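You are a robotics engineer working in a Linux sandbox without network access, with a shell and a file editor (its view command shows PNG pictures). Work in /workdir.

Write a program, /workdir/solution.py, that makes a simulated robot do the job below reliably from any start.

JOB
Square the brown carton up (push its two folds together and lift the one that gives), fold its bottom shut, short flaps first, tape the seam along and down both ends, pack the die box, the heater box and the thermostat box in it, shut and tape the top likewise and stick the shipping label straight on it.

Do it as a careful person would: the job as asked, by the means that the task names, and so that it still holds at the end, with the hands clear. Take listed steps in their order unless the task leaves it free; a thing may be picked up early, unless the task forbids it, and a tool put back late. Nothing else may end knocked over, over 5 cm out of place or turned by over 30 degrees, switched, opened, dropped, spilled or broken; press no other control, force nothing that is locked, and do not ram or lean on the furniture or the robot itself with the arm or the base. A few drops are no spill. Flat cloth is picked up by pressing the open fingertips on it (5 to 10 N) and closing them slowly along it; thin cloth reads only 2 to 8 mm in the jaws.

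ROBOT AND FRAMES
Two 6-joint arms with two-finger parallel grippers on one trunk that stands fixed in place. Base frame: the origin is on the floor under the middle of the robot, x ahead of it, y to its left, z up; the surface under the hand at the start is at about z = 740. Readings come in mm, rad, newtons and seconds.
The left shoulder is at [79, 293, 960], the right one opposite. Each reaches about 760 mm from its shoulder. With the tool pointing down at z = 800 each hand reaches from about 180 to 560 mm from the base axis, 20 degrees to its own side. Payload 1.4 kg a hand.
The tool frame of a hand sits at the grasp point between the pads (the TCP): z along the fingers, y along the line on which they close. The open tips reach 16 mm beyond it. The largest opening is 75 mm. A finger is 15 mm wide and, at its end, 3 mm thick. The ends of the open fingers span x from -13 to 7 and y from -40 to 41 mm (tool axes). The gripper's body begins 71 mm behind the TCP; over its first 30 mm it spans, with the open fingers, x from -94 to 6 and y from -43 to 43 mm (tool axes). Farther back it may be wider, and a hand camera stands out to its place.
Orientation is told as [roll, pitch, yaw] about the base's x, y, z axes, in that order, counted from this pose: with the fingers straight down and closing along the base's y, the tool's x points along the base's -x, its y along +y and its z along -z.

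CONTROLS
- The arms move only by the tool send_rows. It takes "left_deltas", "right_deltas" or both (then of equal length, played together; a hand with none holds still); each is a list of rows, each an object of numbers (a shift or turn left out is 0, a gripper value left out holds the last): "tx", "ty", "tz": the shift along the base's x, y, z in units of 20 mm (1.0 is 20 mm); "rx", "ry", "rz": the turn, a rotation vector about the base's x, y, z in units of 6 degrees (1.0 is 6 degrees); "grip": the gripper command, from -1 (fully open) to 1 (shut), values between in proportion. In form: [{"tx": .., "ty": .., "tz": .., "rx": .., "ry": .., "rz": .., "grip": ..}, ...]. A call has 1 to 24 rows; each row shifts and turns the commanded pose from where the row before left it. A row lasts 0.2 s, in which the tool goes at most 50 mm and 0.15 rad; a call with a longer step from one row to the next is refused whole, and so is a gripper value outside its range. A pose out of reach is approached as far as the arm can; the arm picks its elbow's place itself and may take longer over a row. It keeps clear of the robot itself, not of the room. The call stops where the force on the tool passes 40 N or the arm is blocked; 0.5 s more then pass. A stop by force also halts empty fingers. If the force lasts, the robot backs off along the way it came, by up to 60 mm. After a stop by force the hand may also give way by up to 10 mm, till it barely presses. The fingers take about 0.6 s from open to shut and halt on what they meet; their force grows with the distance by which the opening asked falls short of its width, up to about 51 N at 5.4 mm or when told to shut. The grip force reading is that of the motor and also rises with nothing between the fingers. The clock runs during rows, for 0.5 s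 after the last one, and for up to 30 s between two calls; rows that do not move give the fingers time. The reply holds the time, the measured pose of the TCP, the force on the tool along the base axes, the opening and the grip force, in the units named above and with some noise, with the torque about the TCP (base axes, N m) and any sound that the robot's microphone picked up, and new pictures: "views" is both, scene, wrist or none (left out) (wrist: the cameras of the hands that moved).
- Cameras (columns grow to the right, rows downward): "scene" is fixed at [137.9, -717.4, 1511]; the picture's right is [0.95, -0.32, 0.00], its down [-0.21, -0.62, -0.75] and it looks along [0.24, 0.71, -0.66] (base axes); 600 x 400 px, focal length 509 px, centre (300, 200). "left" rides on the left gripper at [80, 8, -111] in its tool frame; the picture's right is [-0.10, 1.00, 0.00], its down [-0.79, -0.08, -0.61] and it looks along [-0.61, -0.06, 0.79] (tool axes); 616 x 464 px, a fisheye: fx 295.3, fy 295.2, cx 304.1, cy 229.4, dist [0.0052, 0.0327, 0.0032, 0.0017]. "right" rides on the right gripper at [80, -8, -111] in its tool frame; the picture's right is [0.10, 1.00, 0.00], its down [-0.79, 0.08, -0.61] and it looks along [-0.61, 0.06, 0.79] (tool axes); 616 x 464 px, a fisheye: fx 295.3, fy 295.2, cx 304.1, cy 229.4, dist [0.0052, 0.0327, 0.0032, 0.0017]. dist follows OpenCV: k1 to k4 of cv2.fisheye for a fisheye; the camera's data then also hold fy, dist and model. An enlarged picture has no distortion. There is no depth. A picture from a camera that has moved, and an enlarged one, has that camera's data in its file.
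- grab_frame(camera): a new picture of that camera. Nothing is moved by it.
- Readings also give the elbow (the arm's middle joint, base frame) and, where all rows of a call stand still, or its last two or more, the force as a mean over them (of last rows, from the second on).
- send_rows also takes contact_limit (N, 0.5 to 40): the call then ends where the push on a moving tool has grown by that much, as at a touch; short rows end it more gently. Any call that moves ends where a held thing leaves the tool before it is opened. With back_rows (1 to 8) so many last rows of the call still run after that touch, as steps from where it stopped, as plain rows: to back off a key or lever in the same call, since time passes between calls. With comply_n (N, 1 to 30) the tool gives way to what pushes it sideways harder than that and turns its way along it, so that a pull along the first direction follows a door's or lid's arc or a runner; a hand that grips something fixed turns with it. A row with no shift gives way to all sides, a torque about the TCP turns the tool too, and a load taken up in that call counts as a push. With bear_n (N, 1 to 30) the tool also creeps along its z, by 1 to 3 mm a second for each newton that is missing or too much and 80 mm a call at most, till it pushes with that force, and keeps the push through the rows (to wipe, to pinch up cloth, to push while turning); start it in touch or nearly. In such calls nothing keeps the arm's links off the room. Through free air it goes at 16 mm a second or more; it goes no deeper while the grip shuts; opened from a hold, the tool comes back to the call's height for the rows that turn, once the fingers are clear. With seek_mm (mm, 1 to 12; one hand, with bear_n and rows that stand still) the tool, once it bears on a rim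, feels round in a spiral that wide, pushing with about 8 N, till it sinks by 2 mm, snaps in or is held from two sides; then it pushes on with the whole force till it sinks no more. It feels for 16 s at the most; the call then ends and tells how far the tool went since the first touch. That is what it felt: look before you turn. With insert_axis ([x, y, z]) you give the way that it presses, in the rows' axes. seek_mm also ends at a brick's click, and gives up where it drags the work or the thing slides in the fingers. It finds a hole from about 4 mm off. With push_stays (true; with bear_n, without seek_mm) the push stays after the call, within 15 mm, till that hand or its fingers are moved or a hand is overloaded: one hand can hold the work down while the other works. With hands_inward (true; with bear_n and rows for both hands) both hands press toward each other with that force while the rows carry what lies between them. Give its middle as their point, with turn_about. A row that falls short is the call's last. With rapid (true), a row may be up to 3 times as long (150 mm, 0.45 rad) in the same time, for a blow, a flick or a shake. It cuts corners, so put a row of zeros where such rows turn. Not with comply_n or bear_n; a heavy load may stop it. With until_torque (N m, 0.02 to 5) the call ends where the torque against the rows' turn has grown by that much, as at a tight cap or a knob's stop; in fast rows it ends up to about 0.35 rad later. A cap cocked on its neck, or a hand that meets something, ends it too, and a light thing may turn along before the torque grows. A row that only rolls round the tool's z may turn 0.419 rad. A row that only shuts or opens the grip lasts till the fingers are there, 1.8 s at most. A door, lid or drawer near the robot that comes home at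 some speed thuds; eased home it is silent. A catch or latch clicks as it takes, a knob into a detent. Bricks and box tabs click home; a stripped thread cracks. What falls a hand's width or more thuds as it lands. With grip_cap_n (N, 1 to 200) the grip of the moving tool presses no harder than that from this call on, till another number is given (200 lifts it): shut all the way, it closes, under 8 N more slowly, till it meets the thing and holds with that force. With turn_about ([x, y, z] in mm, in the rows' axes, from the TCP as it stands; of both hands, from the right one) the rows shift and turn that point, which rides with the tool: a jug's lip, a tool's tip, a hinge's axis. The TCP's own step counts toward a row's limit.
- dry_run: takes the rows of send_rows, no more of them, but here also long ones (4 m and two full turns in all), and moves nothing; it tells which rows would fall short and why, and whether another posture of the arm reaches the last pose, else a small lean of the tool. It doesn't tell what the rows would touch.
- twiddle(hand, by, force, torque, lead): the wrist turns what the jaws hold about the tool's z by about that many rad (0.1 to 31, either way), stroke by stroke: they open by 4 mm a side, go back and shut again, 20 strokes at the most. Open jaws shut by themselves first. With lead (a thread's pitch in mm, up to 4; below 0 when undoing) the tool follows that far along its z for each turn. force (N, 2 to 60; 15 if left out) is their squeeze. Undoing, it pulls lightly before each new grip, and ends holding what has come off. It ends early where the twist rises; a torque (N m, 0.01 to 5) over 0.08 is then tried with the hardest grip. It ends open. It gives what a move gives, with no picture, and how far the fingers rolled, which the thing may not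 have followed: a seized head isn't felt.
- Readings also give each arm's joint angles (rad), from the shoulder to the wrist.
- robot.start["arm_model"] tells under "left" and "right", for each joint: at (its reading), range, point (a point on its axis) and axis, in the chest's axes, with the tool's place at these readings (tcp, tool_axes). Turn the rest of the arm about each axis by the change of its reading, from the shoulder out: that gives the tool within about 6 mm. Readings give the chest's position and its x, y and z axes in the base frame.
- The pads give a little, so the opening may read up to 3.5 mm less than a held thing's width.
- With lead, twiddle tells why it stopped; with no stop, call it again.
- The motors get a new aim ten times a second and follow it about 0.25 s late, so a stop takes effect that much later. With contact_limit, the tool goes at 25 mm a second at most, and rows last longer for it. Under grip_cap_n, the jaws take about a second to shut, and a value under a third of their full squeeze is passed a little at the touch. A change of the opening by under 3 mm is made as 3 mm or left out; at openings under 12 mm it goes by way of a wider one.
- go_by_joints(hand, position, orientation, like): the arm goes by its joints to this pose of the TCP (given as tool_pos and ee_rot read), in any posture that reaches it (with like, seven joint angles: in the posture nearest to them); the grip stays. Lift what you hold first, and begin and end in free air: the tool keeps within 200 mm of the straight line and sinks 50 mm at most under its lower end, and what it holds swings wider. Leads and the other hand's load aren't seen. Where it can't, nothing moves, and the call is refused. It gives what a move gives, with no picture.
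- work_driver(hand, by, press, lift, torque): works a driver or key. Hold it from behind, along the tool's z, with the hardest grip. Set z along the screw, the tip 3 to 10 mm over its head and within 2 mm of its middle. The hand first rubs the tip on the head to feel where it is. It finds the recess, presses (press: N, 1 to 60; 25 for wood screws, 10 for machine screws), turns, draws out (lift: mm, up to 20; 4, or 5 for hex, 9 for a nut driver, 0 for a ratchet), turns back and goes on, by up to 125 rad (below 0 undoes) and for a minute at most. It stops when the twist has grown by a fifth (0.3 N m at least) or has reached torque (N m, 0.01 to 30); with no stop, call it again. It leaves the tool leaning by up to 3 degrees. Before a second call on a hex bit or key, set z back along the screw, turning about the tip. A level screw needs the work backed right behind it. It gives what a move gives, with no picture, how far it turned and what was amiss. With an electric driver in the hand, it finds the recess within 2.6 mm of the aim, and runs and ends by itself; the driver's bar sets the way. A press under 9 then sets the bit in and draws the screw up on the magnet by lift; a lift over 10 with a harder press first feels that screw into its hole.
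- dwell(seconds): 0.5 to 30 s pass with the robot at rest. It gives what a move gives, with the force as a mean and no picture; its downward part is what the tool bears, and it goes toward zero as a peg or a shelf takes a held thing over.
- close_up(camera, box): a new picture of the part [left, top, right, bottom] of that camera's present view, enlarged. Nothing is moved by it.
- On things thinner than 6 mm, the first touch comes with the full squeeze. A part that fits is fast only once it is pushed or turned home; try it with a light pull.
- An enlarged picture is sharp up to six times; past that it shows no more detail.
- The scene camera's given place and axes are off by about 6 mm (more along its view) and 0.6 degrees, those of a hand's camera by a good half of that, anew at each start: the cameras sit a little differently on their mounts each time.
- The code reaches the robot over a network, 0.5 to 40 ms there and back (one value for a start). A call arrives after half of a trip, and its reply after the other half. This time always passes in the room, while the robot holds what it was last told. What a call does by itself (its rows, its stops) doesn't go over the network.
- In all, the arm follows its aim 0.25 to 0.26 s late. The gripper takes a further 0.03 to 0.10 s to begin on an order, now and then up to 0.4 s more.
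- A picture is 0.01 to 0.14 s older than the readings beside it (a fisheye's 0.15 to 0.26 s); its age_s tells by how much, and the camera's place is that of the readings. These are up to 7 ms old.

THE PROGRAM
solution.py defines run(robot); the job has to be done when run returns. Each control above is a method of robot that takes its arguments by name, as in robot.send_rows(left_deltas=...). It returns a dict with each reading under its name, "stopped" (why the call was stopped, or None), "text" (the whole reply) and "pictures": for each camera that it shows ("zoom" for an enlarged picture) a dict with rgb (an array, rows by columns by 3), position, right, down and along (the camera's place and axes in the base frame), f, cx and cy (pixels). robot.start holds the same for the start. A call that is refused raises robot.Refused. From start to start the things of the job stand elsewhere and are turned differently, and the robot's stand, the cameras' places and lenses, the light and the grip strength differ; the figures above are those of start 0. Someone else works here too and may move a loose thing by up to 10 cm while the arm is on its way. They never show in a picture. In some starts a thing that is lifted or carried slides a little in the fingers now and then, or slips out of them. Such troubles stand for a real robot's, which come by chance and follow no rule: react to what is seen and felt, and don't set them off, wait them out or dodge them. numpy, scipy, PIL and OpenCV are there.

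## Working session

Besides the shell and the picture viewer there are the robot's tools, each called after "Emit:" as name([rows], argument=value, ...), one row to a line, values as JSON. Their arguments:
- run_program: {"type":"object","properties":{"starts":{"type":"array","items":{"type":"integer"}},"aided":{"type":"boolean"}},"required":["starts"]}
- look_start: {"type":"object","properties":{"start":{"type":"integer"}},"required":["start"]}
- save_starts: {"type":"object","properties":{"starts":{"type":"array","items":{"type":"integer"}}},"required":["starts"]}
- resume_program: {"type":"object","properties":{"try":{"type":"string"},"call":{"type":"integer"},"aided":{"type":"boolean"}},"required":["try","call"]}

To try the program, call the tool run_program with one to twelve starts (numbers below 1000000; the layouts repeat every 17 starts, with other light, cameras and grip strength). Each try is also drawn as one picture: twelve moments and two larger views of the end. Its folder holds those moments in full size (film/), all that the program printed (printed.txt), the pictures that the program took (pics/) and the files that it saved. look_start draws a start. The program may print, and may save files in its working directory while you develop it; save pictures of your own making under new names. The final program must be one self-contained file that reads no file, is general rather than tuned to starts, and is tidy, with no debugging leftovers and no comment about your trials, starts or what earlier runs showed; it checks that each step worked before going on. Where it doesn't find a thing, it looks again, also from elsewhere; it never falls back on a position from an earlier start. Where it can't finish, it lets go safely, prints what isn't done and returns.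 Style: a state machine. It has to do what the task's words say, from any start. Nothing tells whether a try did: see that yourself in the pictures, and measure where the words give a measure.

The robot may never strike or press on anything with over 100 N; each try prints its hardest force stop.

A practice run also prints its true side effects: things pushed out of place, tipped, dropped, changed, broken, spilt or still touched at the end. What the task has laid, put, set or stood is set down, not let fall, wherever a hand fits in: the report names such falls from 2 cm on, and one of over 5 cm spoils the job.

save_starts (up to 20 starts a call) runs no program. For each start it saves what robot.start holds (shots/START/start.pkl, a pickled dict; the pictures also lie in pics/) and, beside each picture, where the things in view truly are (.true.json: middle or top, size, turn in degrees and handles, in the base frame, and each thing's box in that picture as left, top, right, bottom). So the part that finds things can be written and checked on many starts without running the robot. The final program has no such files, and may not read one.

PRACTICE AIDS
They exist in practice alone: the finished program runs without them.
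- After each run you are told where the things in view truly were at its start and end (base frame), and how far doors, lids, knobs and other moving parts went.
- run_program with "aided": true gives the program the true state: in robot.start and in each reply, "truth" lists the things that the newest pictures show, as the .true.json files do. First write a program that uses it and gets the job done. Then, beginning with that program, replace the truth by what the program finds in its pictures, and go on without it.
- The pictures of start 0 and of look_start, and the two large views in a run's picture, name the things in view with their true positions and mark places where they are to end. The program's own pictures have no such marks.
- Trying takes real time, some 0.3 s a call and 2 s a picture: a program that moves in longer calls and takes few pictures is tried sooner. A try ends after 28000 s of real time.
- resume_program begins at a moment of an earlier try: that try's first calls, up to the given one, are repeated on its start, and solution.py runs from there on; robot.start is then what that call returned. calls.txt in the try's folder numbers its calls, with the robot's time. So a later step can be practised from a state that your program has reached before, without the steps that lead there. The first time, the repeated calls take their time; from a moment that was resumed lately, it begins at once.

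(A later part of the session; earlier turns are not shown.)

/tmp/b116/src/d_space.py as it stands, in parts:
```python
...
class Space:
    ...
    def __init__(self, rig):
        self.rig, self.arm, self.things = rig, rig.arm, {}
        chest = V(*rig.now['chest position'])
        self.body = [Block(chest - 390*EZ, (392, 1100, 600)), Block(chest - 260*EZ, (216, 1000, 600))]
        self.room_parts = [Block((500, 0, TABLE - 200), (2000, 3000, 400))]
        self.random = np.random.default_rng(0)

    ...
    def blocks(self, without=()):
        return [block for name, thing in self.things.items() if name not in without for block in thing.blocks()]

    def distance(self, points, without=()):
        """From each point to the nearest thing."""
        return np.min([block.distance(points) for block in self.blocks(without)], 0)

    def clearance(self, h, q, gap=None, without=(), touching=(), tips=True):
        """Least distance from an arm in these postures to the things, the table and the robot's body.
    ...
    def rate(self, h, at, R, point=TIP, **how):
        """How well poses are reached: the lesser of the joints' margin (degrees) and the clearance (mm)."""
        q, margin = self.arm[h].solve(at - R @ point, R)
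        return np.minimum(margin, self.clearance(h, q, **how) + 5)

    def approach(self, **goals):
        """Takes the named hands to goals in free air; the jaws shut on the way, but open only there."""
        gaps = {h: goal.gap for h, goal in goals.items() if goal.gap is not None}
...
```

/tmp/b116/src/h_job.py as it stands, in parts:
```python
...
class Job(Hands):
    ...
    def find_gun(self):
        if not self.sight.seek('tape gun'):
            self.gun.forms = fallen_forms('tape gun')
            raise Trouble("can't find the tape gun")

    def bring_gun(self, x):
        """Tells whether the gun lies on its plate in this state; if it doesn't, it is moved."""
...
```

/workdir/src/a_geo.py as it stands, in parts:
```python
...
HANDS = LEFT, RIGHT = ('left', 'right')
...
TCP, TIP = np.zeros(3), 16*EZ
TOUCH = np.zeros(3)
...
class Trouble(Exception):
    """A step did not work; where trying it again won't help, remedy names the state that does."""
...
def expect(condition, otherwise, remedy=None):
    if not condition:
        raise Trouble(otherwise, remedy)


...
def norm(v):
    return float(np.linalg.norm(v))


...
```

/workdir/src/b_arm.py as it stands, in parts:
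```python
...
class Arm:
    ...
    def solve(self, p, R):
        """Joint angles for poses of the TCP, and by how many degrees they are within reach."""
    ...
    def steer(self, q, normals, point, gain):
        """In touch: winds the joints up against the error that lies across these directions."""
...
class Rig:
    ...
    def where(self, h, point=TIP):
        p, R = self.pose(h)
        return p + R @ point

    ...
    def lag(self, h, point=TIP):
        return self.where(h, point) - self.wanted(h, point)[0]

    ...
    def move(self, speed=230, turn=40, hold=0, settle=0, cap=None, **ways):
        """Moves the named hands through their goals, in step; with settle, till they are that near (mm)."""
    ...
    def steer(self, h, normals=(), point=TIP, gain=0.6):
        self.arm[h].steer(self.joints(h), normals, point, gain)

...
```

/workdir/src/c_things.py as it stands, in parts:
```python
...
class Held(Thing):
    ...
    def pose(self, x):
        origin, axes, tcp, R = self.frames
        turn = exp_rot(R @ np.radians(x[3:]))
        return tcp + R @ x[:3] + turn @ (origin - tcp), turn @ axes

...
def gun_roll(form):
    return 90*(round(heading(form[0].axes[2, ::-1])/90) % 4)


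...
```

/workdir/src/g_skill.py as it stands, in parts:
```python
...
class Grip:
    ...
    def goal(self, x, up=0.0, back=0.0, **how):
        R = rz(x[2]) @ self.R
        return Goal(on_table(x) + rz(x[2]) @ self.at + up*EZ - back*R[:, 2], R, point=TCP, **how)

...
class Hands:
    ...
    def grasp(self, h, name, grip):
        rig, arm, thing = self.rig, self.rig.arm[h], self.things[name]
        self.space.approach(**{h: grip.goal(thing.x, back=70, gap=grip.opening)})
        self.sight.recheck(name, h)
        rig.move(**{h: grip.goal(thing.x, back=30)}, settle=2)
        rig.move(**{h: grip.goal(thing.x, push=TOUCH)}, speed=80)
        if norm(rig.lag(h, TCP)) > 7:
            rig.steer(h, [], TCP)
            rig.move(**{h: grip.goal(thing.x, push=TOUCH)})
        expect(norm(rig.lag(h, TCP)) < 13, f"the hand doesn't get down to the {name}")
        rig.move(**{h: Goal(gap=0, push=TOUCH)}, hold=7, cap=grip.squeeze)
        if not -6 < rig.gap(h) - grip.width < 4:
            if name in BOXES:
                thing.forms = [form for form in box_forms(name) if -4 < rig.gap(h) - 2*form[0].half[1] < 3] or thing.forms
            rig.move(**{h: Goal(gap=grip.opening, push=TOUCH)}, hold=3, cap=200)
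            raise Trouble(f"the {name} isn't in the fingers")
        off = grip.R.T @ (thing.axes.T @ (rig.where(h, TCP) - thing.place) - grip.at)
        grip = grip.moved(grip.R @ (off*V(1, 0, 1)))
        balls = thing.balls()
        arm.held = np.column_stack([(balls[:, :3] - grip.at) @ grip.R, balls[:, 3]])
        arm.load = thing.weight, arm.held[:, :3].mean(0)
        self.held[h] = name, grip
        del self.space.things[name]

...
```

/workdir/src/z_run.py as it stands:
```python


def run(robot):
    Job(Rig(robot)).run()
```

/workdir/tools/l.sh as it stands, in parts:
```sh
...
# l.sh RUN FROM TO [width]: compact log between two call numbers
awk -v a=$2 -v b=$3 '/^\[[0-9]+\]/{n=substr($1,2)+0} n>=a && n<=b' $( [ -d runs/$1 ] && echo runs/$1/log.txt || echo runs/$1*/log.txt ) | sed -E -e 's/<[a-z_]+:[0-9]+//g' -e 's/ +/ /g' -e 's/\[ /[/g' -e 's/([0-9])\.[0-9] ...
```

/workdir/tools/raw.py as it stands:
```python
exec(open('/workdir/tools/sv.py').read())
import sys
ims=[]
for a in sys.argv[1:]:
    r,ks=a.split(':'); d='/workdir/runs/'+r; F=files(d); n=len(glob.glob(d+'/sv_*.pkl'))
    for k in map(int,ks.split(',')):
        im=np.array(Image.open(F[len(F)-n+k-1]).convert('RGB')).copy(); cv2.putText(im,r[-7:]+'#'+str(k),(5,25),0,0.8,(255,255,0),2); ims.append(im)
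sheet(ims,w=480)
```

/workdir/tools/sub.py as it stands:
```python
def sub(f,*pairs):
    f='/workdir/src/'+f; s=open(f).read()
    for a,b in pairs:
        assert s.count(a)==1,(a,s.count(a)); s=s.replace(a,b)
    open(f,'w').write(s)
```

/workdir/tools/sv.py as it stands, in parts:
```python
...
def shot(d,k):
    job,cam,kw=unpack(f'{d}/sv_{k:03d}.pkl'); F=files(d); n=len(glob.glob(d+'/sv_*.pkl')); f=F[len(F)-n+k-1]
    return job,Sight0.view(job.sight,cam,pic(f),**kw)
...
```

View /workdir/runs/122_start98/film.png

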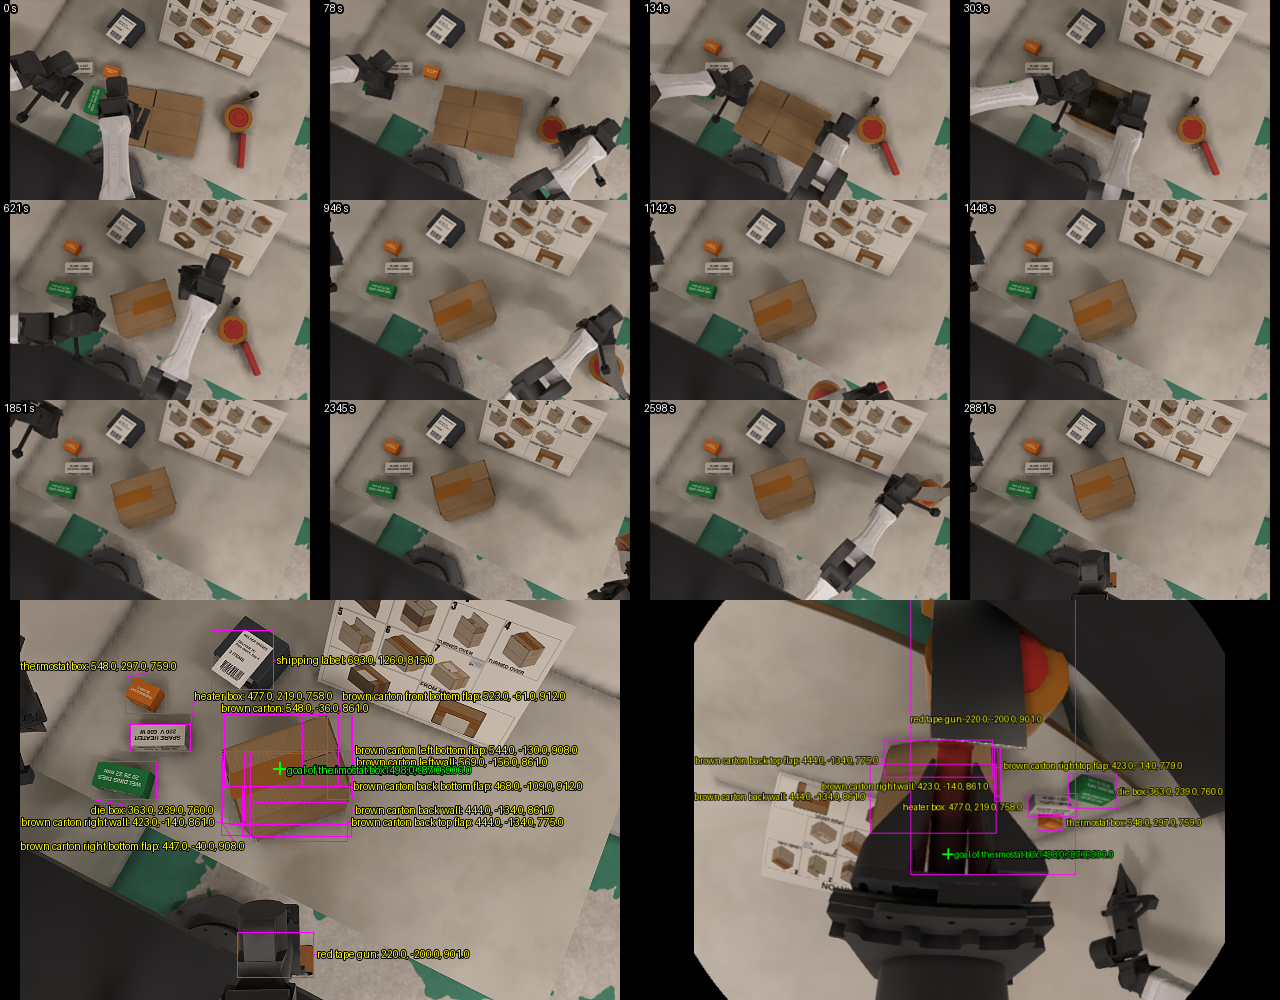

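```bash
cd /workdir && sed -n 455,525p runs/122_start98/log.txt | sed -E -e 's/<[a-z_]+:[0-9]+//g' -e 's/ +/ /g' -e 's/\[ /[/g' -e 's/([0-9])\.[0-9]+/\1/g' -e 's/\. / /g' -e 's/\.\]/]/g' | cut -c1-200; sed -n 503,566p src/h_job.py
```

```text
 LOCATE carton x=[417 -127 -220 88 0 0 0 0] err=[-0 -1 0]
[369] pic#79 scene C[466,-73,861]y139t90 fb=90 kb=90 lb=90 lw=87 rb=90
 LOCATE tape gun x=[497 -494 45] err=?
[370] t658 grasp:1535 | r [443 -570 808] e[-2 2 -2] r2 F[-3 4 0] g0
[371] t659 grasp:1535 | r [447 -575 808] e[1 -2 -2] r1 F[2 -2 -1] g52
[372] pic#80 right C[466,-73,861]y139t90 fb=90 kb=90 lb=90 lw=87 rb=90
 RECHECK tape gun x=[496 -493 45] err=[0 -2 -0] m1 s0 n123
[374] t661 grasp:1537 | r [454 -561 788] e[0 0 -2] r0 F[0 -0 -1] g52
[375] t662 grasp:1537 | r [454 -563 790] e[0 -1 -0] r0 F[-1 1 -1] g52
[375] t662 grasp:1537 | r [454 -563 790] e[0 -1 -0] r0 F[-1 1 -1] g52
[376] t663 grasp:1538 | r [465 -552 770] e[0 -1 4] r0 F[-2 -1 4] g52
[377] t666 grasp:1543 | r [472 -546 756] e[0 -1 4] r1 F[-2 -1 4] g22
[378] t667 take:1559 | r [460 -548 781] e[-4 2 -12] r2 F[0 -1 -5] g22
[379] t669 tape_end:2153 | l [370 -90 984] e[-5 1 -4] r1 F[3 -3 1] g0
[380] TEXT ['heard: thud', 'stopped in row 18 (right hand): the held thing left the tool; the commanded pose is now the measured one']
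[380] t674 tape_end:2153 | r [569 -418 1055] e[0 0 0] r0 F[2 0 -0] g0
TROUBLE the right hand was stopped: stopped in row 18 (right hand): the held thing left the tool; the commanded pose is now the measured one ['tape_end:2153', 'approach:744', 'travel:729', 'move:2443'
=== ready_gun call 380 t674
[382] t676 let_go:1595 | r [569 -418 1055] e[-0 -0 0] r0 F[1 -1 1] g52
[383] t678 back_off:1627 | l [331 -51 1056] e[4 -0 -9] r0 F[1 -0 -2] g0 | r [496 -435 1128] e[-1 2 6] r1 F[1 -0 -2] g52
 REALIGN {'right'}
[385] pic#81 scene C[466,-73,861]y139t90 fb=90 kb=90 lb=90 lw=87 rb=90
 LOCATE carton x=[417 -127 -220 88 0 0 0 0] err=[-0 -1 0]
[386] pic#82 scene C[466,-73,861]y139t90 fb=90 kb=90 lb=90 lw=87 rb=90
 LOCATE tape gun x=[524 -419 99] err=?
[387] t699 grasp:1535<bring_gun | r [516 -484 814] e[-0 0 1] r0 F[-0 -0 3] g52
[388] pic#83 right C[466,-73,861]y139t90 fb=90 kb=90 lb=90 lw=87 rb=90
 RECHECK tape gun x=[522 -420 96] err=[5 -2 -2] m0 s0 n62
[390] t701 grasp:1537<bring_gun | r [512 -495 789] e[0 -0 -1] r0 F[0 0 -0] g52
[391] t702 grasp:1537<bring_gun | r [511 -494 789] e[0 1 -1] r0 F[4 -1 -1] g52
[392] t702 grasp:1537<bring_gun | r [510 -494 789] e[-1 0 -1] r0 F[1 1 -1] g52
[392] t702 grasp:1537<bring_gun | r [510 -494 789] e[-1 0 -1] r0 F[1 1 -1] g52
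[393] t704 grasp:1538<bring_gun | r [515 -507 766] e[2 0 2] r0 F[-4 1 1] g52
[394] t706 grasp:1543<bring_gun | r [516 -515 752] e[2 -0 2] r1 F[-2 3 1] g22
[395] t708 take:1559<ready | r [511 -506 782] e[-1 2 -9] r1 F[1 0 -6] g22
[396] t713 put:1601<ready_ | r [599 -503 845] e[4 0 3 ] r4 F[-6 0 -2] g22
[397] t714 put:1602<ready_ | r [593 -488 838] e[1 0 2] r1 F[-4 0 -2] g22
[398] t715 lower:1585<bring_gun: | r [592 -488 821] e[0 -0 -0] r1 F[-5 0 -1] g22
[399] t716 lower:1585<bring_gun: | r [591 -488 809] e[-0 -0 -0] r1 F[-6 0 -2] g22
[400] t717 lower:1585<bring_gun: | r [591 -488 802] e[-0 -0 2] r1 F[-6 -0 -1] g22
[401] t719 let_go:1595 | r [593 -504 802] e[-0 -0 4] r3 F[-6 -1 2] g52
[402] t720 leave:1610<bring_gun: | r [583 -418 816] e[2 1 4] r2 F[-5 -1 1] g52
=== ready_gun call 402 t720
[403] pic#84 scene C[466,-73,861]y139t90 fb=90 kb=90 lb=90 lw=87 rb=90
 LOCATE carton x=[417 -128 -220 88 0 0 0 0] err=[0 -2 0]
[404] pic#85 scene C[466,-73,861]y139t90 fb=90 kb=90 lb=90 lw=87 rb=90
 LOCATE tape gun x=[530 -442 188] err=[-0 -4 0]
[406] t752 drag:1776<<genexpr>:1829<bring | r [474 -450 877] e[-19 -2 -19] r5 F[4 -2 -4] g22
[407] pic#86 right C[466,-73,861]y139t90 fb=90 kb=90 lb=90 lw=87 rb=90
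 RECHECK tape gun x=[530 -442 188] err=[24 -33 119] m0 s0 n15
TROUBLE the tape gun is no longer where it was ['ready_gun:1862', 'bring_gun:1852', 'move_gun:1829', '<genexpr>:1829', 'drag:1777', 'recheck:2479', 'recheck:1273', 'expect:35']
=== ready_gun call 407 t752
[409] t756 back_off:1627 | l [289 -13 1114] e[-1 6 -2] r1 F[2 -0 -2] g0 | r [463 -433 943] e[-7 -0 -2] r1 F[-1 0 -6] g22
[410] pic#87 scene C[466,-73,861]y139t90 fb=90 kb=90 lb=90 lw=87 rb=90
 LOCATE carton x=[417 -128 -220 87 0 0 0 0] err=[0 -2 0]
[411] t759 make_way:775<ready_g | r [230 -553 1237] e[-8 14 -1] r2 F[1 0 -0] g22
[412] pic#88 scene C[466,-73,861]y139t90 fb=90 kb=90 lb=90 lw=87 rb=90
[413] t768 peek:1203<ready_gun: | r [424 -429 972] e[10 3 -6 ] r3 F[0 -0 -3] g22
[414] pic#89 right C[466,-73,861]y139t90 fb=90 kb=90 lb=90 lw=87 rb=90
[415] pic#90 right C[466,-73,861]y139t90 fb=90 kb=90 lb=90 lw=87 rb=90
[416] t781 peek:1203<ready_gun: | r [332 -400 1052] e[5 -0 10] r3 F[1 -2 -3] g22
[417] pic#91 right C[466,-73,861]y139t90 fb=90 kb=90 lb=90 lw=87 rb=90
[418] t787 peek:1203<ready_gun: | l [349 -244 1047] e[-0 -5 11] r0 F[-2 4 -1] g0
[419] pic#92 left C[466,-73,861]y139t90 fb=90 kb=90 lb=90 lw=87
[420] TEXT ['the right upper arm leant on something, up to 7 N']
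[420] t796 make_way:775<find_ | l [566 109 1142] e[-1 -3 -3] r1 F[3 -2 3] g0 | r [217 -442 1055] e[27 -23 27] r11 F[5 -5 1] g22
[421] pic#93 scene C[466,-73,861]y139t90 fb=90 kb=90 lb=90 lw=87 rb=90
[422] TEXT ['the right upper arm leant on something, up to 6 N']
[422] t812 peek:1203<find_gun | l [227 132 949] e[6 -7 -4] r1 F[2 -2 1] g0
[423] pic#94 left C[466,-73,861]y139t90 fb=90 kb=90 lb=90 lw=87 rb=90
[424] TEXT ['the right upper arm leant on something, up to 6 N']
    def tape_end(self):
        """Tapes up the far end and along the seam till past its middle; the left hand holds the flaps down at first."""
        rig, carton = self.rig, self.carton
        yaw = -45 - 180*self.taped
        self.shift_carton(V(*self.bench, yaw))
        self.sight.locate('tape gun')
        expect(self.rate_grips(RIGHT, 'tape gun', [TAPING_GRIP], self.gun.x)[0] > 3 - 2*self.tries, "the tape gun doesn't lie ready")
        self.take(RIGHT, 'tape gun', TAPING_GRIP)
        self.gun_moved = True

        def roller(far, up, push=None, aside=0):
            along, grip = -toward(carton.x[2] + 180*self.taped), self.held[RIGHT][1]
            ahead, back = -cosd(15)*EZ - sind(15)*along, sind(15)*EZ - cosd(15)*along
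            return Goal(carton.top + far*along + up*EZ + aside*cross(along, EZ), np.column_stack([ahead, back, cross(ahead, back)]) @ grip.R,
                        push=None if push is None else push[0]*along - push[1]*EZ, point=grip.R.T @ (ROLLER - grip.at))

        def holder(up, push=None):
            along = -toward(carton.x[2] + 180*self.taped)
            return Goal(carton.top + 55*along + up*EZ, frame(-sind(35)*along - cosd(35)*EZ, y=cross(along, EZ)), 70,
                        None if push is None else -push[0]*along - push[1]*EZ)
        self.space.approach(left=holder(75), right=roller(-150, 55))
        self.sight.recheck('carton', LEFT, 'scene', tolerance=25)
        self.check_grip(RIGHT, TAPE, LEFT)
        along, point = -toward(carton.x[2] + 180*self.taped), roller(0, 0).point
        rig.move(left=holder(50), right=roller(-140, -65), settle=2, speed=100)
        for steps in ((30, 1), (18, 4)), ((9, 6), (2, 8)):
            rig.move(left=[holder(up, (0, force)) for up, force in steps], speed=50)
            rig.steer(LEFT, [EZ])
        top = 2 - self.press(LEFT, -EZ, 13)
        expect(abs(top) < 14, "the long flaps don't go down")
        carton.forms, rig.heard = [carton.form, carton.form._replace(flaps=Form.SHUT)], ''
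        rig.move(right=roller(-118, -65, (1, 0)), speed=40)
        wall = -118 + self.press(RIGHT, along, 5, point)
        expect(abs(wall + 116) < 16, "the roller doesn't meet the carton's end")
        for up in (-45, -22, -3):
            rig.move(left=holder(top, (3, 13)), right=roller(wall, up, (5, -1)), speed=30)
            rig.steer(RIGHT, [along], point, 0.3)
            expect(up < -22 or 'rip' in rig.heard, "the tape doesn't take")
        aside = -4
        rig.move(left=holder(top, (0, 13)), right=[roller(wall, 6, (3, -1)), roller(wall, 18, (0, 0)), roller(wall + 26, 20, None, aside)],
                 speed=40, settle=4)
        rig.move(right=[roller(wall + 27, up, (0.1*force, force), aside) for up, force in ((12, 1), (10, 9))], speed=30)
        for far in (-76, -62, -44, -22, 3, 30):
            rig.move(right=roller(far, 10, (1, 8), aside), speed=35)
            expect(norm(rig.lag(RIGHT, point)) < 32, "the roller doesn't run along the seam")
            aside -= 0.7*(aside + rig.lag(RIGHT, point) @ cross(along, EZ))
            if far == -62:
                rig.move(left=[holder(12, (0, 0)), Goal(holder(25).at + 70*along), Goal(holder(60).at + 130*along)], speed=120)
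        rig.move(right=[roller(30, 12, (0, 0), aside), roller(25, 40), roller(-40, 110)], speed=100)
        self.put(RIGHT, self.gun_place)
        return 'check_tape'

    def check_tape(self):
        carton = self.carton
        self.stand_aside(*HANDS)
        view, out = self.sight.locate('carton'), toward(carton.x[2] + 180*self.taped)
        seam = [carton.top + far*out + side*cross(EZ, out) for far in range(-5, 101, 5) for side in (-12, 12)]
        expect(self.sight.shows(view, 'orange', np.array(seam)) > 0.9, "the tape isn't on the seam", 'tape_end')
        self.taped += 1
        carton.form, carton.forms = carton.form._replace(flaps=Form.SHUT), []
        if self.taped < 2:
            return 'tape_end'
        self.done.add('tape the top' if carton.form.lower_shut else 'tape the bottom')
        return 'peel_label' if carton.form.lower_shut else 'tip_over'
```

```bash
cd /workdir && sed -n 151,303p src/b_arm.py
```

```text
class Goal:
    """Where a point of the tool is to go, with the tool's axes and the opening; any push means that it touches."""

    def __init__(self, at=None, R=None, gap=None, push=None, point=TIP, q=None):
        self.at, self.R, self.gap, self.point, self.q = at, R, gap, point, q
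        self.touch = push is not None
        self.push = push if self.touch else np.zeros(3)


class Rig:
    """Both arms: turns goals into rows and keeps the readings."""

    def __init__(self, robot):
        self.robot, self.now, self.heard = robot, robot.start, ''
        self.arm, self.nominal = ({h: Arm(h, robot.start) for h in HANDS} for _ in range(2))
        self.sent, self.adrift, self.berth = {}, set(), 0
        for h in HANDS:
            self.rest(h)

    def rest(self, h):
        self.arm[h].rest(self.joints(h))
        self.sent[h] = self.reading(h)

    def realign(self):
        """After a stop the commanded pose isn't known for sure; a move by the joints, in free air, sets it anew."""
        for h in sorted(self.adrift):
            self.adrift.remove(h)
            p, R = self.sent[h]
            self.call('go_by_joints', hand=h, position=p.tolist(), orientation=Rotation.from_matrix(R @ DOWN).as_euler('xyz').tolist(),
                      like=list(self.now[h + '_joint angles']))
            self.arm[h].observe(self.joints(h))

    def call(self, name, **arguments):
        try:
            reply = getattr(self.robot, name)(**arguments)
        except self.robot.Refused as why:
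            raise Trouble(f'the robot refused: {why}') from why
        if 'left_tool_pos' in reply:
            self.now = reply
        self.heard += ''.join(line for line in reply['text'].split('\n') if line.startswith('heard'))
        return reply

    def reading(self, h):
        return V(*self.now[h + '_tool_pos']), Rotation.from_euler('xyz', self.now[h + '_ee_rot']).as_matrix() @ DOWN

    def joints(self, h):
        return self.nominal[h].solve(*self.reading(h))[0]

    def pose(self, h):
        return self.arm[h].pose(self.joints(h))

    def where(self, h, point=TIP):
        p, R = self.pose(h)
        return p + R @ point

    def wanted(self, h, point=TIP):
        p, R = self.arm[h].pose(self.arm[h].q)
        return p + R @ point, R

    def lag(self, h, point=TIP):
        return self.where(h, point) - self.wanted(h, point)[0]

    def balked(self, h, point):
        """Does something hold the hand back?"""
        lag = self.lag(h, point)
        return norm(lag) > 6 and self.force(h) @ unit(lag) > 11

    def force(self, h):
        return V(*self.now[h + '_contact_force'])

    def gap(self, h):
        return self.now[h + '_finger_gap']

    def leg(self, h, goal, speed, turn):
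        """Number of rows to a goal, and the joints as a function of the share of the way."""
        arm = self.arm[h]
        q0, (p0, R0) = arm.q, self.wanted(h, goal.point)
        if goal.q is not None:
            p, R = arm.pose(q0 + np.linspace(0, 1, 6)[:, None]*(goal.q - q0))
            way = np.linalg.norm(np.diff(p + R @ goal.point, axis=0), axis=1).max()*5
            swing = max(norm(log_rot(b @ a.T)) for a, b in zip(R, R[1:]))*5
            return max(way/speed, math.degrees(max(swing, np.abs(goal.q - q0).max()/1.5))/turn)/0.2, lambda s: q0 + s*(goal.q - q0)
        shift = np.zeros(3) if goal.at is None else goal.at - p0
        swing = np.zeros(3) if goal.R is None else log_rot(goal.R @ R0.T)

        def joints(s):
            R = exp_rot(s*swing) @ R0
            q, margin = arm.solve(p0 + s*shift - R @ goal.point, R)
            self.margin = min(self.margin, margin)
            return np.clip(q, arm.low + 0.02, arm.high - 0.02)
        return max(norm(shift)/speed, math.degrees(norm(swing))/turn)/0.2, joints

    def move(self, speed=230, turn=40, hold=0, settle=0, cap=None, **ways):
        """Moves the named hands through their goals, in step; with settle, till they are that near (mm)."""
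        ways = {h: w if isinstance(w, list) else [w] for h, w in ways.items() if w}
        rows = {h: [] for h in ways}
        self.margin = 90.0
        last = max(map(len, ways.values())) - 1
        for k in range(last + 1):
            goals = {h: w[min(k, len(w) - 1)] for h, w in ways.items()}
            legs = {h: self.leg(h, g, speed, turn) for h, g in goals.items()}
            length = max(leg[0] for leg in legs.values())
            head, tail = [0.5]*int(k == 0 and length > 1.5), [0.6, 0.25]*(k == last)
            steps = head + [1.0]*max(k < last, math.ceil(length - sum(head + tail) - 0.05)) + tail
            effort = {h: self.arm[h].effort for h in ways}
            for h, g in goals.items():
                self.arm[h].trim = self.arm[h].trim*g.touch
            for s in np.cumsum(steps)/sum(steps):
                aims = {}
                for h, g in goals.items():
                    arm, q = self.arm[h], legs[h][1](s)
                    wound = (1 - s)*effort[h] + s*arm.windup(q, g.push, g.point)
                    aims[h] = self.nominal[h].pose(arm.aim(q, wound, g.touch))
                self.add_rows(rows, aims, goals)
        self.send({h: r + [{'tx': 0.0}]*hold for h, r in rows.items()}, **({'grip_cap_n': cap} if cap else {}))
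        free = [h for h, g in goals.items() if not (g.touch or self.balked(h, g.point))]
        for h in goals:
            if h in free and h not in self.adrift:
                self.arm[h].observe(self.joints(h))
            self.arm[h].seen = self.joints(h)
        for _ in range(3*bool(settle)):
            off = {h: Goal(point=goals[h].point) for h in free if norm(self.lag(h, goals[h].point)) > settle}
            if off:
                self.move(**off)

    def steer(self, h, normals=(), point=TIP, gain=0.6):
        self.arm[h].steer(self.joints(h), normals, point, gain)

    def add_rows(self, rows, aims, goals):
        steps = {h: np.concatenate([(p - self.sent[h][0])/20, np.degrees(log_rot(R @ self.sent[h][1].T))/6])
                 for h, (p, R) in aims.items()}
        parts = math.ceil(max(max(norm(s[:3])/2.48, norm(s[3:])/1.42, 1e-6) for s in steps.values()))
        for h, step in steps.items():
            row = dict(zip(('tx', 'ty', 'tz', 'rx', 'ry', 'rz'), map(float, step/parts)))
            if goals[h].gap is not None:
                row['grip'] = float(np.clip(1 - goals[h].gap/37.5, -1, 1))
            rows[h] += [row]*parts
            self.sent[h] = aims[h]

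    def send(self, rows, **options):
        for i in range(0, len(next(iter(rows.values()))), 24):
            reply = self.call('send_rows', **{h + '_deltas': r[i:i + 24] for h, r in rows.items()}, **options)
            for h in HANDS:
                self.arm[h].gap = self.gap(h)
            if reply['stopped'] or 'out of reach' in reply['text']:
                for h in rows:
                    self.arm[h].restraint += 0.15*(f'({h} hand): the arm was blocked' in reply['text'] and self.arm[h].effort.any())
                    self.rest(h)
                self.adrift |= set(rows)
                self.berth += 6*("robot's body" in reply['text'])
                raise Trouble(f"the {' and '.join(rows)} hand was stopped: {reply['stopped'] or 'out of reach'}")
```

```bash
cd /workdir && python3 - <<'E'
exec(open('tools/sv.py').read())
d='runs/122_start98'
for k in (82,83,85):
    job,view=shot(d,k)
    g=job.gun
    print(k,g.x.round(),gun_roll(g.form),[gun_roll(f) for f in g.forms], job.rig.pose(RIGHT)[0].round(), job.rig.pose(RIGHT)[1].round(2).tolist())
E
python3 tools/raw.py 122_start98:82,83,84,85,86,89; sed -n 160,202p src/c_things.py
```

```text
82 [ 496. -493.   45.] 0 [0, 90, 90, 90, 180, 270, 270, 270, 270, 270, 270, 270, 270, 270, 270, 270, 270, 270, 270, 270, 270, 270] [ 482. -437. 1143.] [[-0.66, 0.12, 0.74], [0.37, 0.91, 0.19], [-0.65, 0.4, -0.65]]
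83 [ 524. -419.   99.] 180 [0, 90, 90, 90, 180, 270, 270, 270, 270, 270, 270, 270, 270, 270, 270, 270, 270, 270, 270, 270, 270, 270] [ 515. -477.  829.] [[-0.15, 0.99, 0.07], [0.9, 0.16, -0.41], [-0.42, 0.0, -0.91]]
85 [ 506. -462.  165.] 270 [0, 90, 90, 90, 180, 270, 270, 270, 270, 270, 270, 270, 270, 270, 270, 270, 270, 270, 270, 270, 270, 270] [ 583. -418.  816.] [[-0.97, -0.18, 0.16], [-0.18, 0.1, -0.98], [0.16, -0.98, -0.13]]
FALLEN_GUN = [GUN[0], Block(GUN[1].centre, 2*GUN[1].half, 'warm', hull=Block.RING), Block((138, -50, 29), (25, 25, 48), 'warm', hull=Block.RING),
              Block((103.5, -7.5, 29), (110, 1, 48), 'warm', rz(-64)), Block((134, -31, 29), (43, 1, 48), 'warm', rz(-53)),
              Block((50, -18, 2), (180, 70, 2), 'bare', hull=(PLATE - (50, -18, 0))/(90, 35, 1))]
FEEDER = [Block((0, 30.3, 36.5), (119, 109, 73), 'dark'), Block((0, 0, 75), (76, 114, 0.2), 'white')]
LABEL = [Block((0, 0, 0), (76, 114, 0.2), 'pale')]
SHEET = [Block((0, 0, 0), (420, 306, 1)), Block((101, -95, 1), (97, 68, 1), 'card'),
         Block((-97, -101, 1), (92, 70, 1), 'card', hull=Block.RING), Block((-45, 0, 1), (84, 62, 1), 'card', hull=Block.RING)]
LEAFLET = [part.placed(V(0, -20, 132), rot(EX, 60)) for part in SHEET]
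FINGER = np.array([(6, 0, 16), (6, 3, 16), (-7, 0, 16), (6, 0, -10), (-18, 0, -10), (6, 8, -10)], float)


def bulk(x, size):
    """A plain box that stands for something else."""
    thing = Thing([Block((0, 0, size[2]/2), size)])
    thing.x = x
    return thing


def box_forms(name):
    """A box as it stands, and as it may lie after a fall. The white one is known by its top and the print on that."""
    paint, a, b, c = BOXES[name]
    return [[Block((0, 0, z/2), (x, y, z), paint)] if paint != 'white' else
            [Block((0, 0, z/2), (x, y, z)), Block((0, 0, z), (x, y, 0.1), 'pale'), Block((0, 0, z), (x - 19, y - 16, 0.1), 'ink')]
            for x, y, z in ((a, b, c), (a, c, b), (b, c, a)) if z < 80]


def gun_form(roll, rock=0):
    """The gun where it rests on the table, rolled about its handle: on its plate (0), or after a fall on its roller (90), under
    its plate (180) or on its back (270). There it may also have rocked forward on its roll."""
    middle = GUN[0].centre*EZ
    corners = np.vstack([part.corners() for part in GUN]) - middle
    R = max((rot(EY, -pitch) @ rot(EX, roll) for pitch in range(-8, 30) if roll % 180 or not pitch), key=lambda R: (corners @ R[2]).min())
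    axle = (2*cosd(roll)**2 - (corners @ R[2]).min())*EZ + R @ (GUN[1].centre - middle)
    R = rot(EY, rock) @ R
    return [part.placed(axle - R @ GUN[1].centre, R) for part in FALLEN_GUN] if roll else GUN


def gun_roll(form):
    return 90*(round(heading(form[0].axes[2, ::-1])/90) % 4)


def fallen_forms(name, step=60):
    """How a thing may rest after a fall. The gun may also lean on something, rolled by a multiple of step."""
```

View /tmp/m.png

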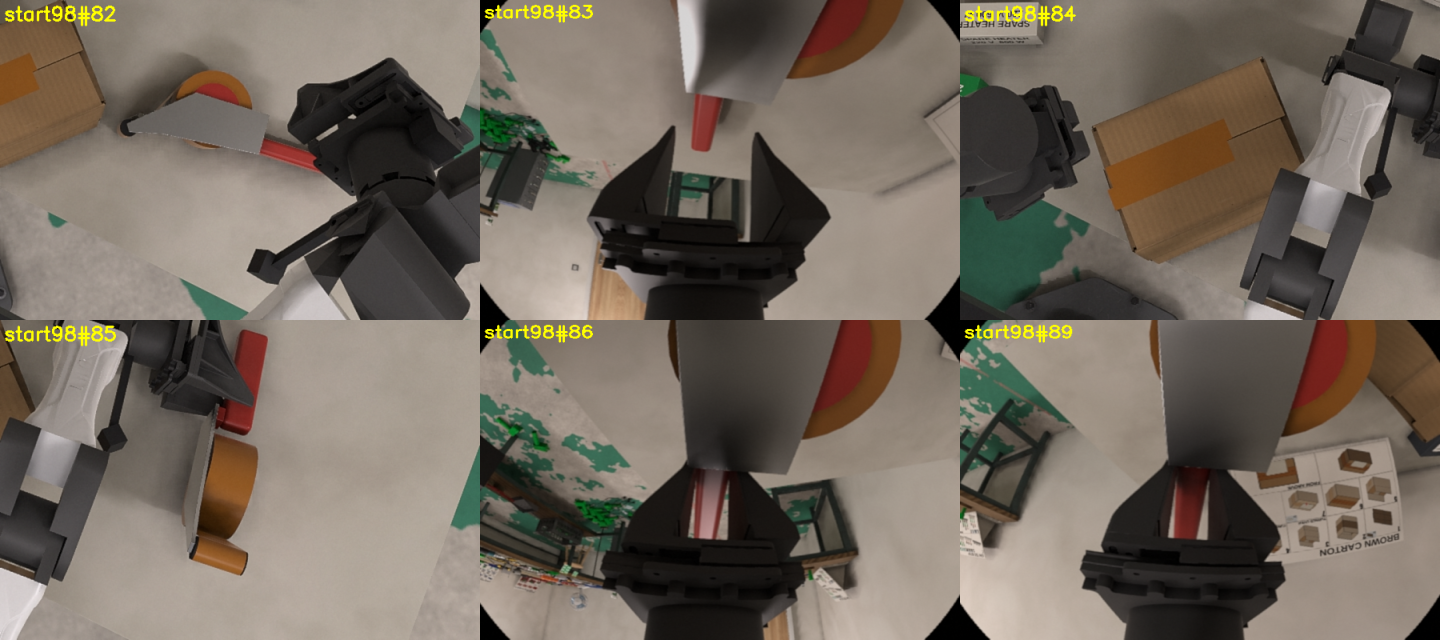

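```bash
cd /workdir && grep -n "def peek" -A16 src/f_sight.py && grep -n "^TCP\|^TIP\|TCP =" src/*.py; cat mk.sh; python3 - <<'E'
exec(open('tools/sub.py').read())
sub('d_space.py',
("""        self.rig, self.arm, self.things = rig, rig.arm, {}
""","""        self.rig, self.arm, self.things, self.held_up = rig, rig.arm, {}, {h: [] for h in HANDS}
"""),
('''        """How well poses are reached: the lesser of the joints' margin (degrees) and the clearance (mm)."""
        q, margin = self.arm[h].solve(at - R @ point, R)
        return np.minimum(margin, self.clearance(h, q, **how) + 5)
''','''        """How well poses are reached: the lesser of the joints' margin (degrees) and the clearance (mm).

        A posture counts for less each time that the hand was held up on its way there."""
        q, margin = self.arm[h].solve(at - R @ point, R)
        return np.minimum(margin, self.clearance(h, q, **how) + 5) - sum(10*(np.abs(q - tried).max(-1) < 0.1) for tried in self.held_up[h])
'''))
sub('g_skill.py',
("""        rig.move(**{h: grip.goal(thing.x, push=TOUCH)}, speed=80)
        if norm(rig.lag(h, TCP)) > 7:
            rig.steer(h, [], TCP)
            rig.move(**{h: grip.goal(thing.x, push=TOUCH)})
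        expect(norm(rig.lag(h, TCP)) < 13, f"the hand doesn't get down to the {name}")
""","""        goal = grip.goal(thing.x, push=TOUCH)
        self.space.held_up[h].append(arm.solve(goal.at, goal.R)[0])
        rig.move(**{h: goal}, speed=80)
        if norm(rig.lag(h, TCP)) > 7:
            rig.steer(h, [], TCP)
            rig.move(**{h: goal})
        expect(norm(rig.lag(h, TCP)) < 13, f"the hand doesn't get down to the {name}")
        self.space.held_up[h].pop()
"""))
sub('h_job.py',
("""            raise Trouble("can't find the tape gun")
""","""            raise Trouble("can't find the tape gun")
        expect(self.gun.blocks()[0].distance(self.rig.where(RIGHT, TCP)) > 25, "the tape gun's handle is still between the fingers")
"""))
E
ls runs/122_start98 | grep ck_04; ls runs/122_start93 | grep ck_0[45]
```

```text
151:    def peek(self, h, target, side=1, near=170):
152-        """Points a hand's camera at a place, from one side or the other."""
153-        arm = self.rig.arm[h]
154-        poses = [rz(heading(target - arm.base) + turn) @ rot(EX, roll) @ rot(EY, -pitch) @ DOWN
155-                 for pitch in (5, 20, 35, 50) for roll in (0, 20*side) for turn in (0, 35*side)]
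156-        q, margin = (np.array(part) for part in zip(*(arm.solve(target - far*R[:, 2], R) for far in (near, near + 60) for R in poses)))
157-        worth = np.minimum(np.minimum(margin, self.space.room({h: q})), 20) - 0.1*np.arange(len(q))
158-        if worth.max() > 0:
159-            self.space.travel(**{h: q[np.argmax(worth)]})
160-        return worth.max() > 0
161-
162-    def look_round(self, free):
163-        """Views of the whole table: the scene camera's, then those of the free hands from here and there."""
164-        self.space.make_way(self.wide.eye, grid((250, 400, 550), range(-600, 301, 150), (TABLE,)), free)
165-        yield self.take('scene')
166-        for x, y in ((230, 130), (240, 300), (400, 150), (560, 250), (600, 20), (420, 380), (280, -480), (500, -560), (260, -200)):
167-            h = LEFT if y > -100 else RIGHT
src/a_geo.py:20:TCP, TIP = np.zeros(3), 16*EZ
src/h_job.py:51:TIPPING = {0: (0, 0, 0, 0), 90: (38, 0, 15, 0), 180: (266, 12, 2, 270), 270: (322, 0, 4, 0)}
#!/bin/bash
# ./mk.sh [dev|final] ; CK=glob STOP=state X=extra.py
cd /workdir
cat src/[a-y]_*.py > solution.py
if [ "$1" = final ]; then cat src/z_run.py >> solution.py; else
cat src/dev.py >> solution.py
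[ -n "$X" ] && cat $X >> solution.py
[ -n "$PY" ] && echo "$PY" >> solution.py
[ -n "$STOP" ] && echo "STOP='$STOP'" >> solution.py
if [ -n "$CK" ]; then f=$(ls $CK); echo "RESUME = '$(base64 -w0 $f)'" >> solution.py; echo $f; fi
fi
python3 -m py_compile solution.py
ck_0402_ready_gun.pkl
ck_0407_ready_gun.pkl
ck_0437_ready_gun.pkl
ck_0445_ready_gun.pkl
ck_0471_ready_gun.pkl
ck_0497_ready_gun.pkl
ck_0408_find_box.pkl
ck_0415_pack.pkl
ck_0460_find_box.pkl
ck_0463_pack.pkl
ck_0486_find_box.pkl
ck_0494_pack.pkl
ck_0503_find_box.pkl
ck_0509_pack.pkl
ck_0515_find_box.pkl
ck_0522_pack.pkl
ck_0528_find_box.pkl
ck_0534_pack.pkl
ck_0542_find_box.pkl
ck_0548_pack.pkl
ck_0557_find_box.pkl
ck_0563_pack.pkl
ck_0569_find_box.pkl
ck_0575_return_gun.pkl
ck_0594_return_gun.pkl
ck_0595_withdraw.pkl
```

```bash
cd /workdir && sed -n 60,114p src/dev.py; cat > /tmp/px.py <<'E'
def patch(job):
    job.space.held_up = {h: [] for h in HANDS}
E
CK='runs/122_start98/ck_0402*' X=/tmp/px.py STOP=tape_end PY="MAXT=8" ./mk.sh
```

```text
    job=JOB[0]; step=job.__dict__.pop('step',None); f=io.BytesIO(); Pk(f).dump((job,*what)); open(name,'wb').write(zlib.compress(f.getvalue()))
    if step: job.step=step
class DevSight(Sight):
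    def view(s,camera,picture,*a,**k):
        if JOB[0]: SHOT[0]+=1; dump(f'sv_{SHOT[0]:03d}.pkl',camera,k)
        return Sight0.view(s,camera,picture,*a,**k)
    def err(s,name):
        t=s.things[name]; y=true_state(s.rig.newest,name,t)
        return f'{name} x={t.x.round()} err='+('?' if y is None else f'{V(*(t.x[:2]-y[:2]),wrap(t.x[2]-y[2],t.period))}')
    def seek(s,name,*a,**k):
        d=Sight0.seek(s,name,*a,**k); log('   LOCATE' if d else '   NOTFOUND',s.err(name)); return d
    def measure(s,view,thing):
        r=Sight0.measure(s,view,thing); t=s.rig.newest.get('shipping label'); log('   MEASURE',thing.x,r,LASTFIT[0],t and (t['centre'],t['yaw'],t['tilt'])); return r
    def recheck(s,name,*a,**k):
        try: return Sight0.recheck(s,name,*a,**k)
        finally: log('   RECHECK',s.err(name),LASTFIT[0])
    def check_hold(s,h,form,origin,axes,*a):
        r=Sight0.check_hold(s,h,form,origin,axes,*a); R=s.rig.pose(h)[1]
        n=JOB[0].held[h][0] if h in JOB[0].held else 'label'; t=s.rig.newest.get(NAMES.get(n,n)); c=V(0,0,29) if 'gun' in n else form[0].centre
        log('   HOLD',n,r and f'{R.T@(r[0]-origin)}{R.T@np.degrees(log_rot(r[1]@axes.T))}',LASTFIT[0],t and f"true y{t['yaw']} t{t['tilt']}"+''.join(f" | {o+a@c-V(*t['centre'])} y{heading(a[:,0]):.0f} t{np.degrees(np.arccos(a[2,2])):.0f}" for o,a in [(origin,axes)]+[r]*bool(r))); return r
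    def shows(s,*a):
        r=Sight0.shows(s,*a); log('   SHOWS',round(r,2)); r<0.9 and log('TROUBLE shows'); return r
LASTFIT=['']; Fit0=Fit
class Fit(Fit0):
    def __init__(f,*a,**k):
        Fit0.__init__(f,*a,**k); LASTFIT[0]=f'm{f.match:.2f} s{f.sight:.2f} n{f.matched:.0f}'
Sight0=Sight; Sight=DevSight
class Pk(pickle.Pickler):
    def persistent_id(s,o):
        if isinstance(o,type) and globals().get(o.__name__) is o and (o is Form or o.__module__==Pk.__module__): return o.__name__
        if o is ROBOT: return 'ROBOT'
        if o is Block.RING: return 'RING'
        if o is CORNERS: return 'CORNERS'
        if isinstance(o,np.ndarray) and o.size>20000: return 'NONE'
class Up(pickle.Unpickler):
    def persistent_load(s,n): return Block.RING if n=='RING' else None if n=='NONE' else globals()[n]
def patch(job): pass
def run(robot):
    global ROBOT; ROBOT=robot
    if RESUME:
        job,state=Up(io.BytesIO(zlib.decompress(base64.b64decode(RESUME)))).load()
        job.sight.wide.grey=np.zeros((400,600)); [a.__dict__.setdefault('restraint',1.0) for a in job.rig.arm.values()]; patch(job); state=STATE or state
    else:
        job=Job(DevRig(robot)); state='survey'
    step=job.step; JOB[0]=job
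    def logged(state):
        dump(f'ck_{job.rig.n:04d}_{state}.pkl',state)
        log(f'=== {state} call {job.rig.n} t{job.rig.now["clock"]:.0f}')
        if state==STOP or sum(l.startswith('TROUBLE') for l in LOG)>=MAXT: return 'end'
        try: return step(state)
        except Trouble as why:
            log('TROUBLE',why,[f'{f.name}:{f.lineno}' for f in traceback.extract_tb(why.__traceback__)][2:]); raise
    job.step=logged
    try: job.run(state)
    finally: print(f'calls {job.rig.n} t {job.rig.now["clock"]:.0f}')
runs/122_start98/ck_0402_ready_gun.pkl
```

Emit:
resume_program(try="122_start98", call=402, aided=true)

```text
start 98: the program ran to its end; ended at 1051 s after 128 calls; force stops 0; side effects: none; picture: runs/123_start98/film.png
truly, at the start (base frame, mm): brown carton middle [409.0, -108.0, 742.0], turned -75.0 degrees; die box middle [382.0, 92.0, 760.0], turned -169.0 degrees; brown carton inside top [366.0, -119.0, 813.0], turned -75.0 degrees; heater box middle [477.0, 219.0, 758.0], turned 117.0 degrees; thermostat box middle [521.0, 88.0, 759.0], turned -83.0 degrees; shipping label middle [693.0, 126.0, 815.0], turned -100.0 degrees; brown carton left bottom flap middle [322.0, -100.0, 748.0], turned to 0.0 degrees (shut 90.0, open 0.0); brown carton front bottom flap middle [326.0, -130.0, 742.0], turned to 0.0 degrees (shut 90.0, open 0.0); brown carton left wall middle [402.0, -79.0, 748.0], turned to 2.0 degrees (shut 90.0, open 0.0); brown carton back bottom flap middle [362.0, -265.0, 751.0], turned to 0.0 degrees (shut 90.0, open 0.0); brown carton left top flap middle [481.0, -58.0, 748.0], turned to 0.0 degrees (shut 90.0, open 0.0); brown carton back wall middle [445.0, -243.0, 751.0], turned to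 178.0 degrees (shut 90.0, open 0.0); brown carton front top flap middle [493.0, -86.0, 742.0], turned to 0.0 degrees (shut 90.0, open 0.0); brown carton back top flap middle [529.0, -221.0, 751.0], turned to 0.0 degrees (shut 90.0, open 0.0); label feeder middle [719.0, 121.0, 777.0], turned -100.0 degrees
truly, at the end (base frame, mm): brown carton middle [466.0, -73.0, 861.0], turned 139.0 degrees; die box middle [363.0, 239.0, 760.0], turned 104.0 degrees; brown carton inside top [419.0, -127.0, 906.0], turned 139.0 degrees; heater box middle [477.0, 219.0, 758.0], turned 117.0 degrees; thermostat box middle [548.0, 297.0, 759.0], turned 90.0 degrees; shipping label middle [693.0, 126.0, 815.0], turned -100.0 degrees; red tape gun middle [505.0, -492.0, 769.0], turned 45.0 degrees; brown carton left wall middle [494.0, -192.0, 861.0], turned to 87.3 degrees (shut 90.0, open 0.0); brown carton left top flap middle [494.0, -192.0, 779.0], turned to -0.0 degrees (shut 90.0, open 0.0); brown carton back wall middle [368.0, -178.0, 861.0], turned to 92.7 degrees (shut 90.0, open 0.0); brown carton left bottom flap middle [468.0, -167.0, 908.0], turned to 90.0 degrees (shut 90.0, open 0.0); brown carton back top flap middle [368.0, -177.0, 775.0], turned to 0.2 degrees (shut 90.0, open 0.0); brown carton back bottom flap middle [391.0, -150.0, 912.0], turned to 89.7 degrees (shut 90.0, open 0.0); brown carton right bottom flap middle [366.0, -83.0, 908.0], turned to 90.0 degrees (shut 90.0, open 0.0); brown carton right wall middle [340.0, -59.0, 861.0], turned to 87.3 degrees (shut 90.0, open 0.0); brown carton front bottom flap middle [443.0, -100.0, 912.0], turned to 90.3 degrees (shut 90.0, open 0.0)
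truly, parts that move: brown carton left bottom flap turns from 90 (shut) to 0 (open) degrees: 0 at the start, 0 to 140.4 on the way, 90 at the end; brown carton front bottom flap turns from 90 (shut) to 0 (open) degrees: 0 at the start, 0 to 90.4 on the way, 90.3 at the end; brown carton left wall turns from 90 (shut) to 0 (open) degrees: 2 at the start, 2 to 135 on the way, 87.3 at the end; brown carton back bottom flap turns from 90 (shut) to 0 (open) degrees: 0 at the start, 0 to 90.3 on the way, 89.7 at the end; brown carton left top flap turns from 90 (shut) to 0 (open) degrees: 0 at the start, 0 to 0 on the way, -0 at the end; brown carton back wall turns from 90 (shut) to 0 (open) degrees: 178 at the start, 45 to 178 on the way, 92.7 at the end; brown carton front top flap turns from 90 (shut) to 0 (open) degrees: 0 at the start, -1.5 to 2 on the way, 1.6 at the end; brown carton back top flap turns from 90 (shut) to 0 (open) degrees: 0 at the start, 0 to 4.9 on the way, 0.2 at the end
ready gun: the tape gun's handle is still between the fingers
ready gun: the tape gun's handle is still between the fingers
ready gun: the right hand was stopped: stopped in row 2 (right hand): the arm was blocked (hand on something outside); the commanded pose is now the measured one
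ready gun: the right hand was stopped: stopped in row 2 (right hand): the arm was blocked (hand on something outside); the commanded pose is now the measured one
ready gun: the tape gun has moved
ready gun: the tape gun has moved
ready gun: the tape gun has moved
check tape: the tape isn't on the seam
Not done: tape the bottom, pack the boxes, shut the top, tape the top, stick the label on straight, put the tape gun back
calls 530 t 1051
```

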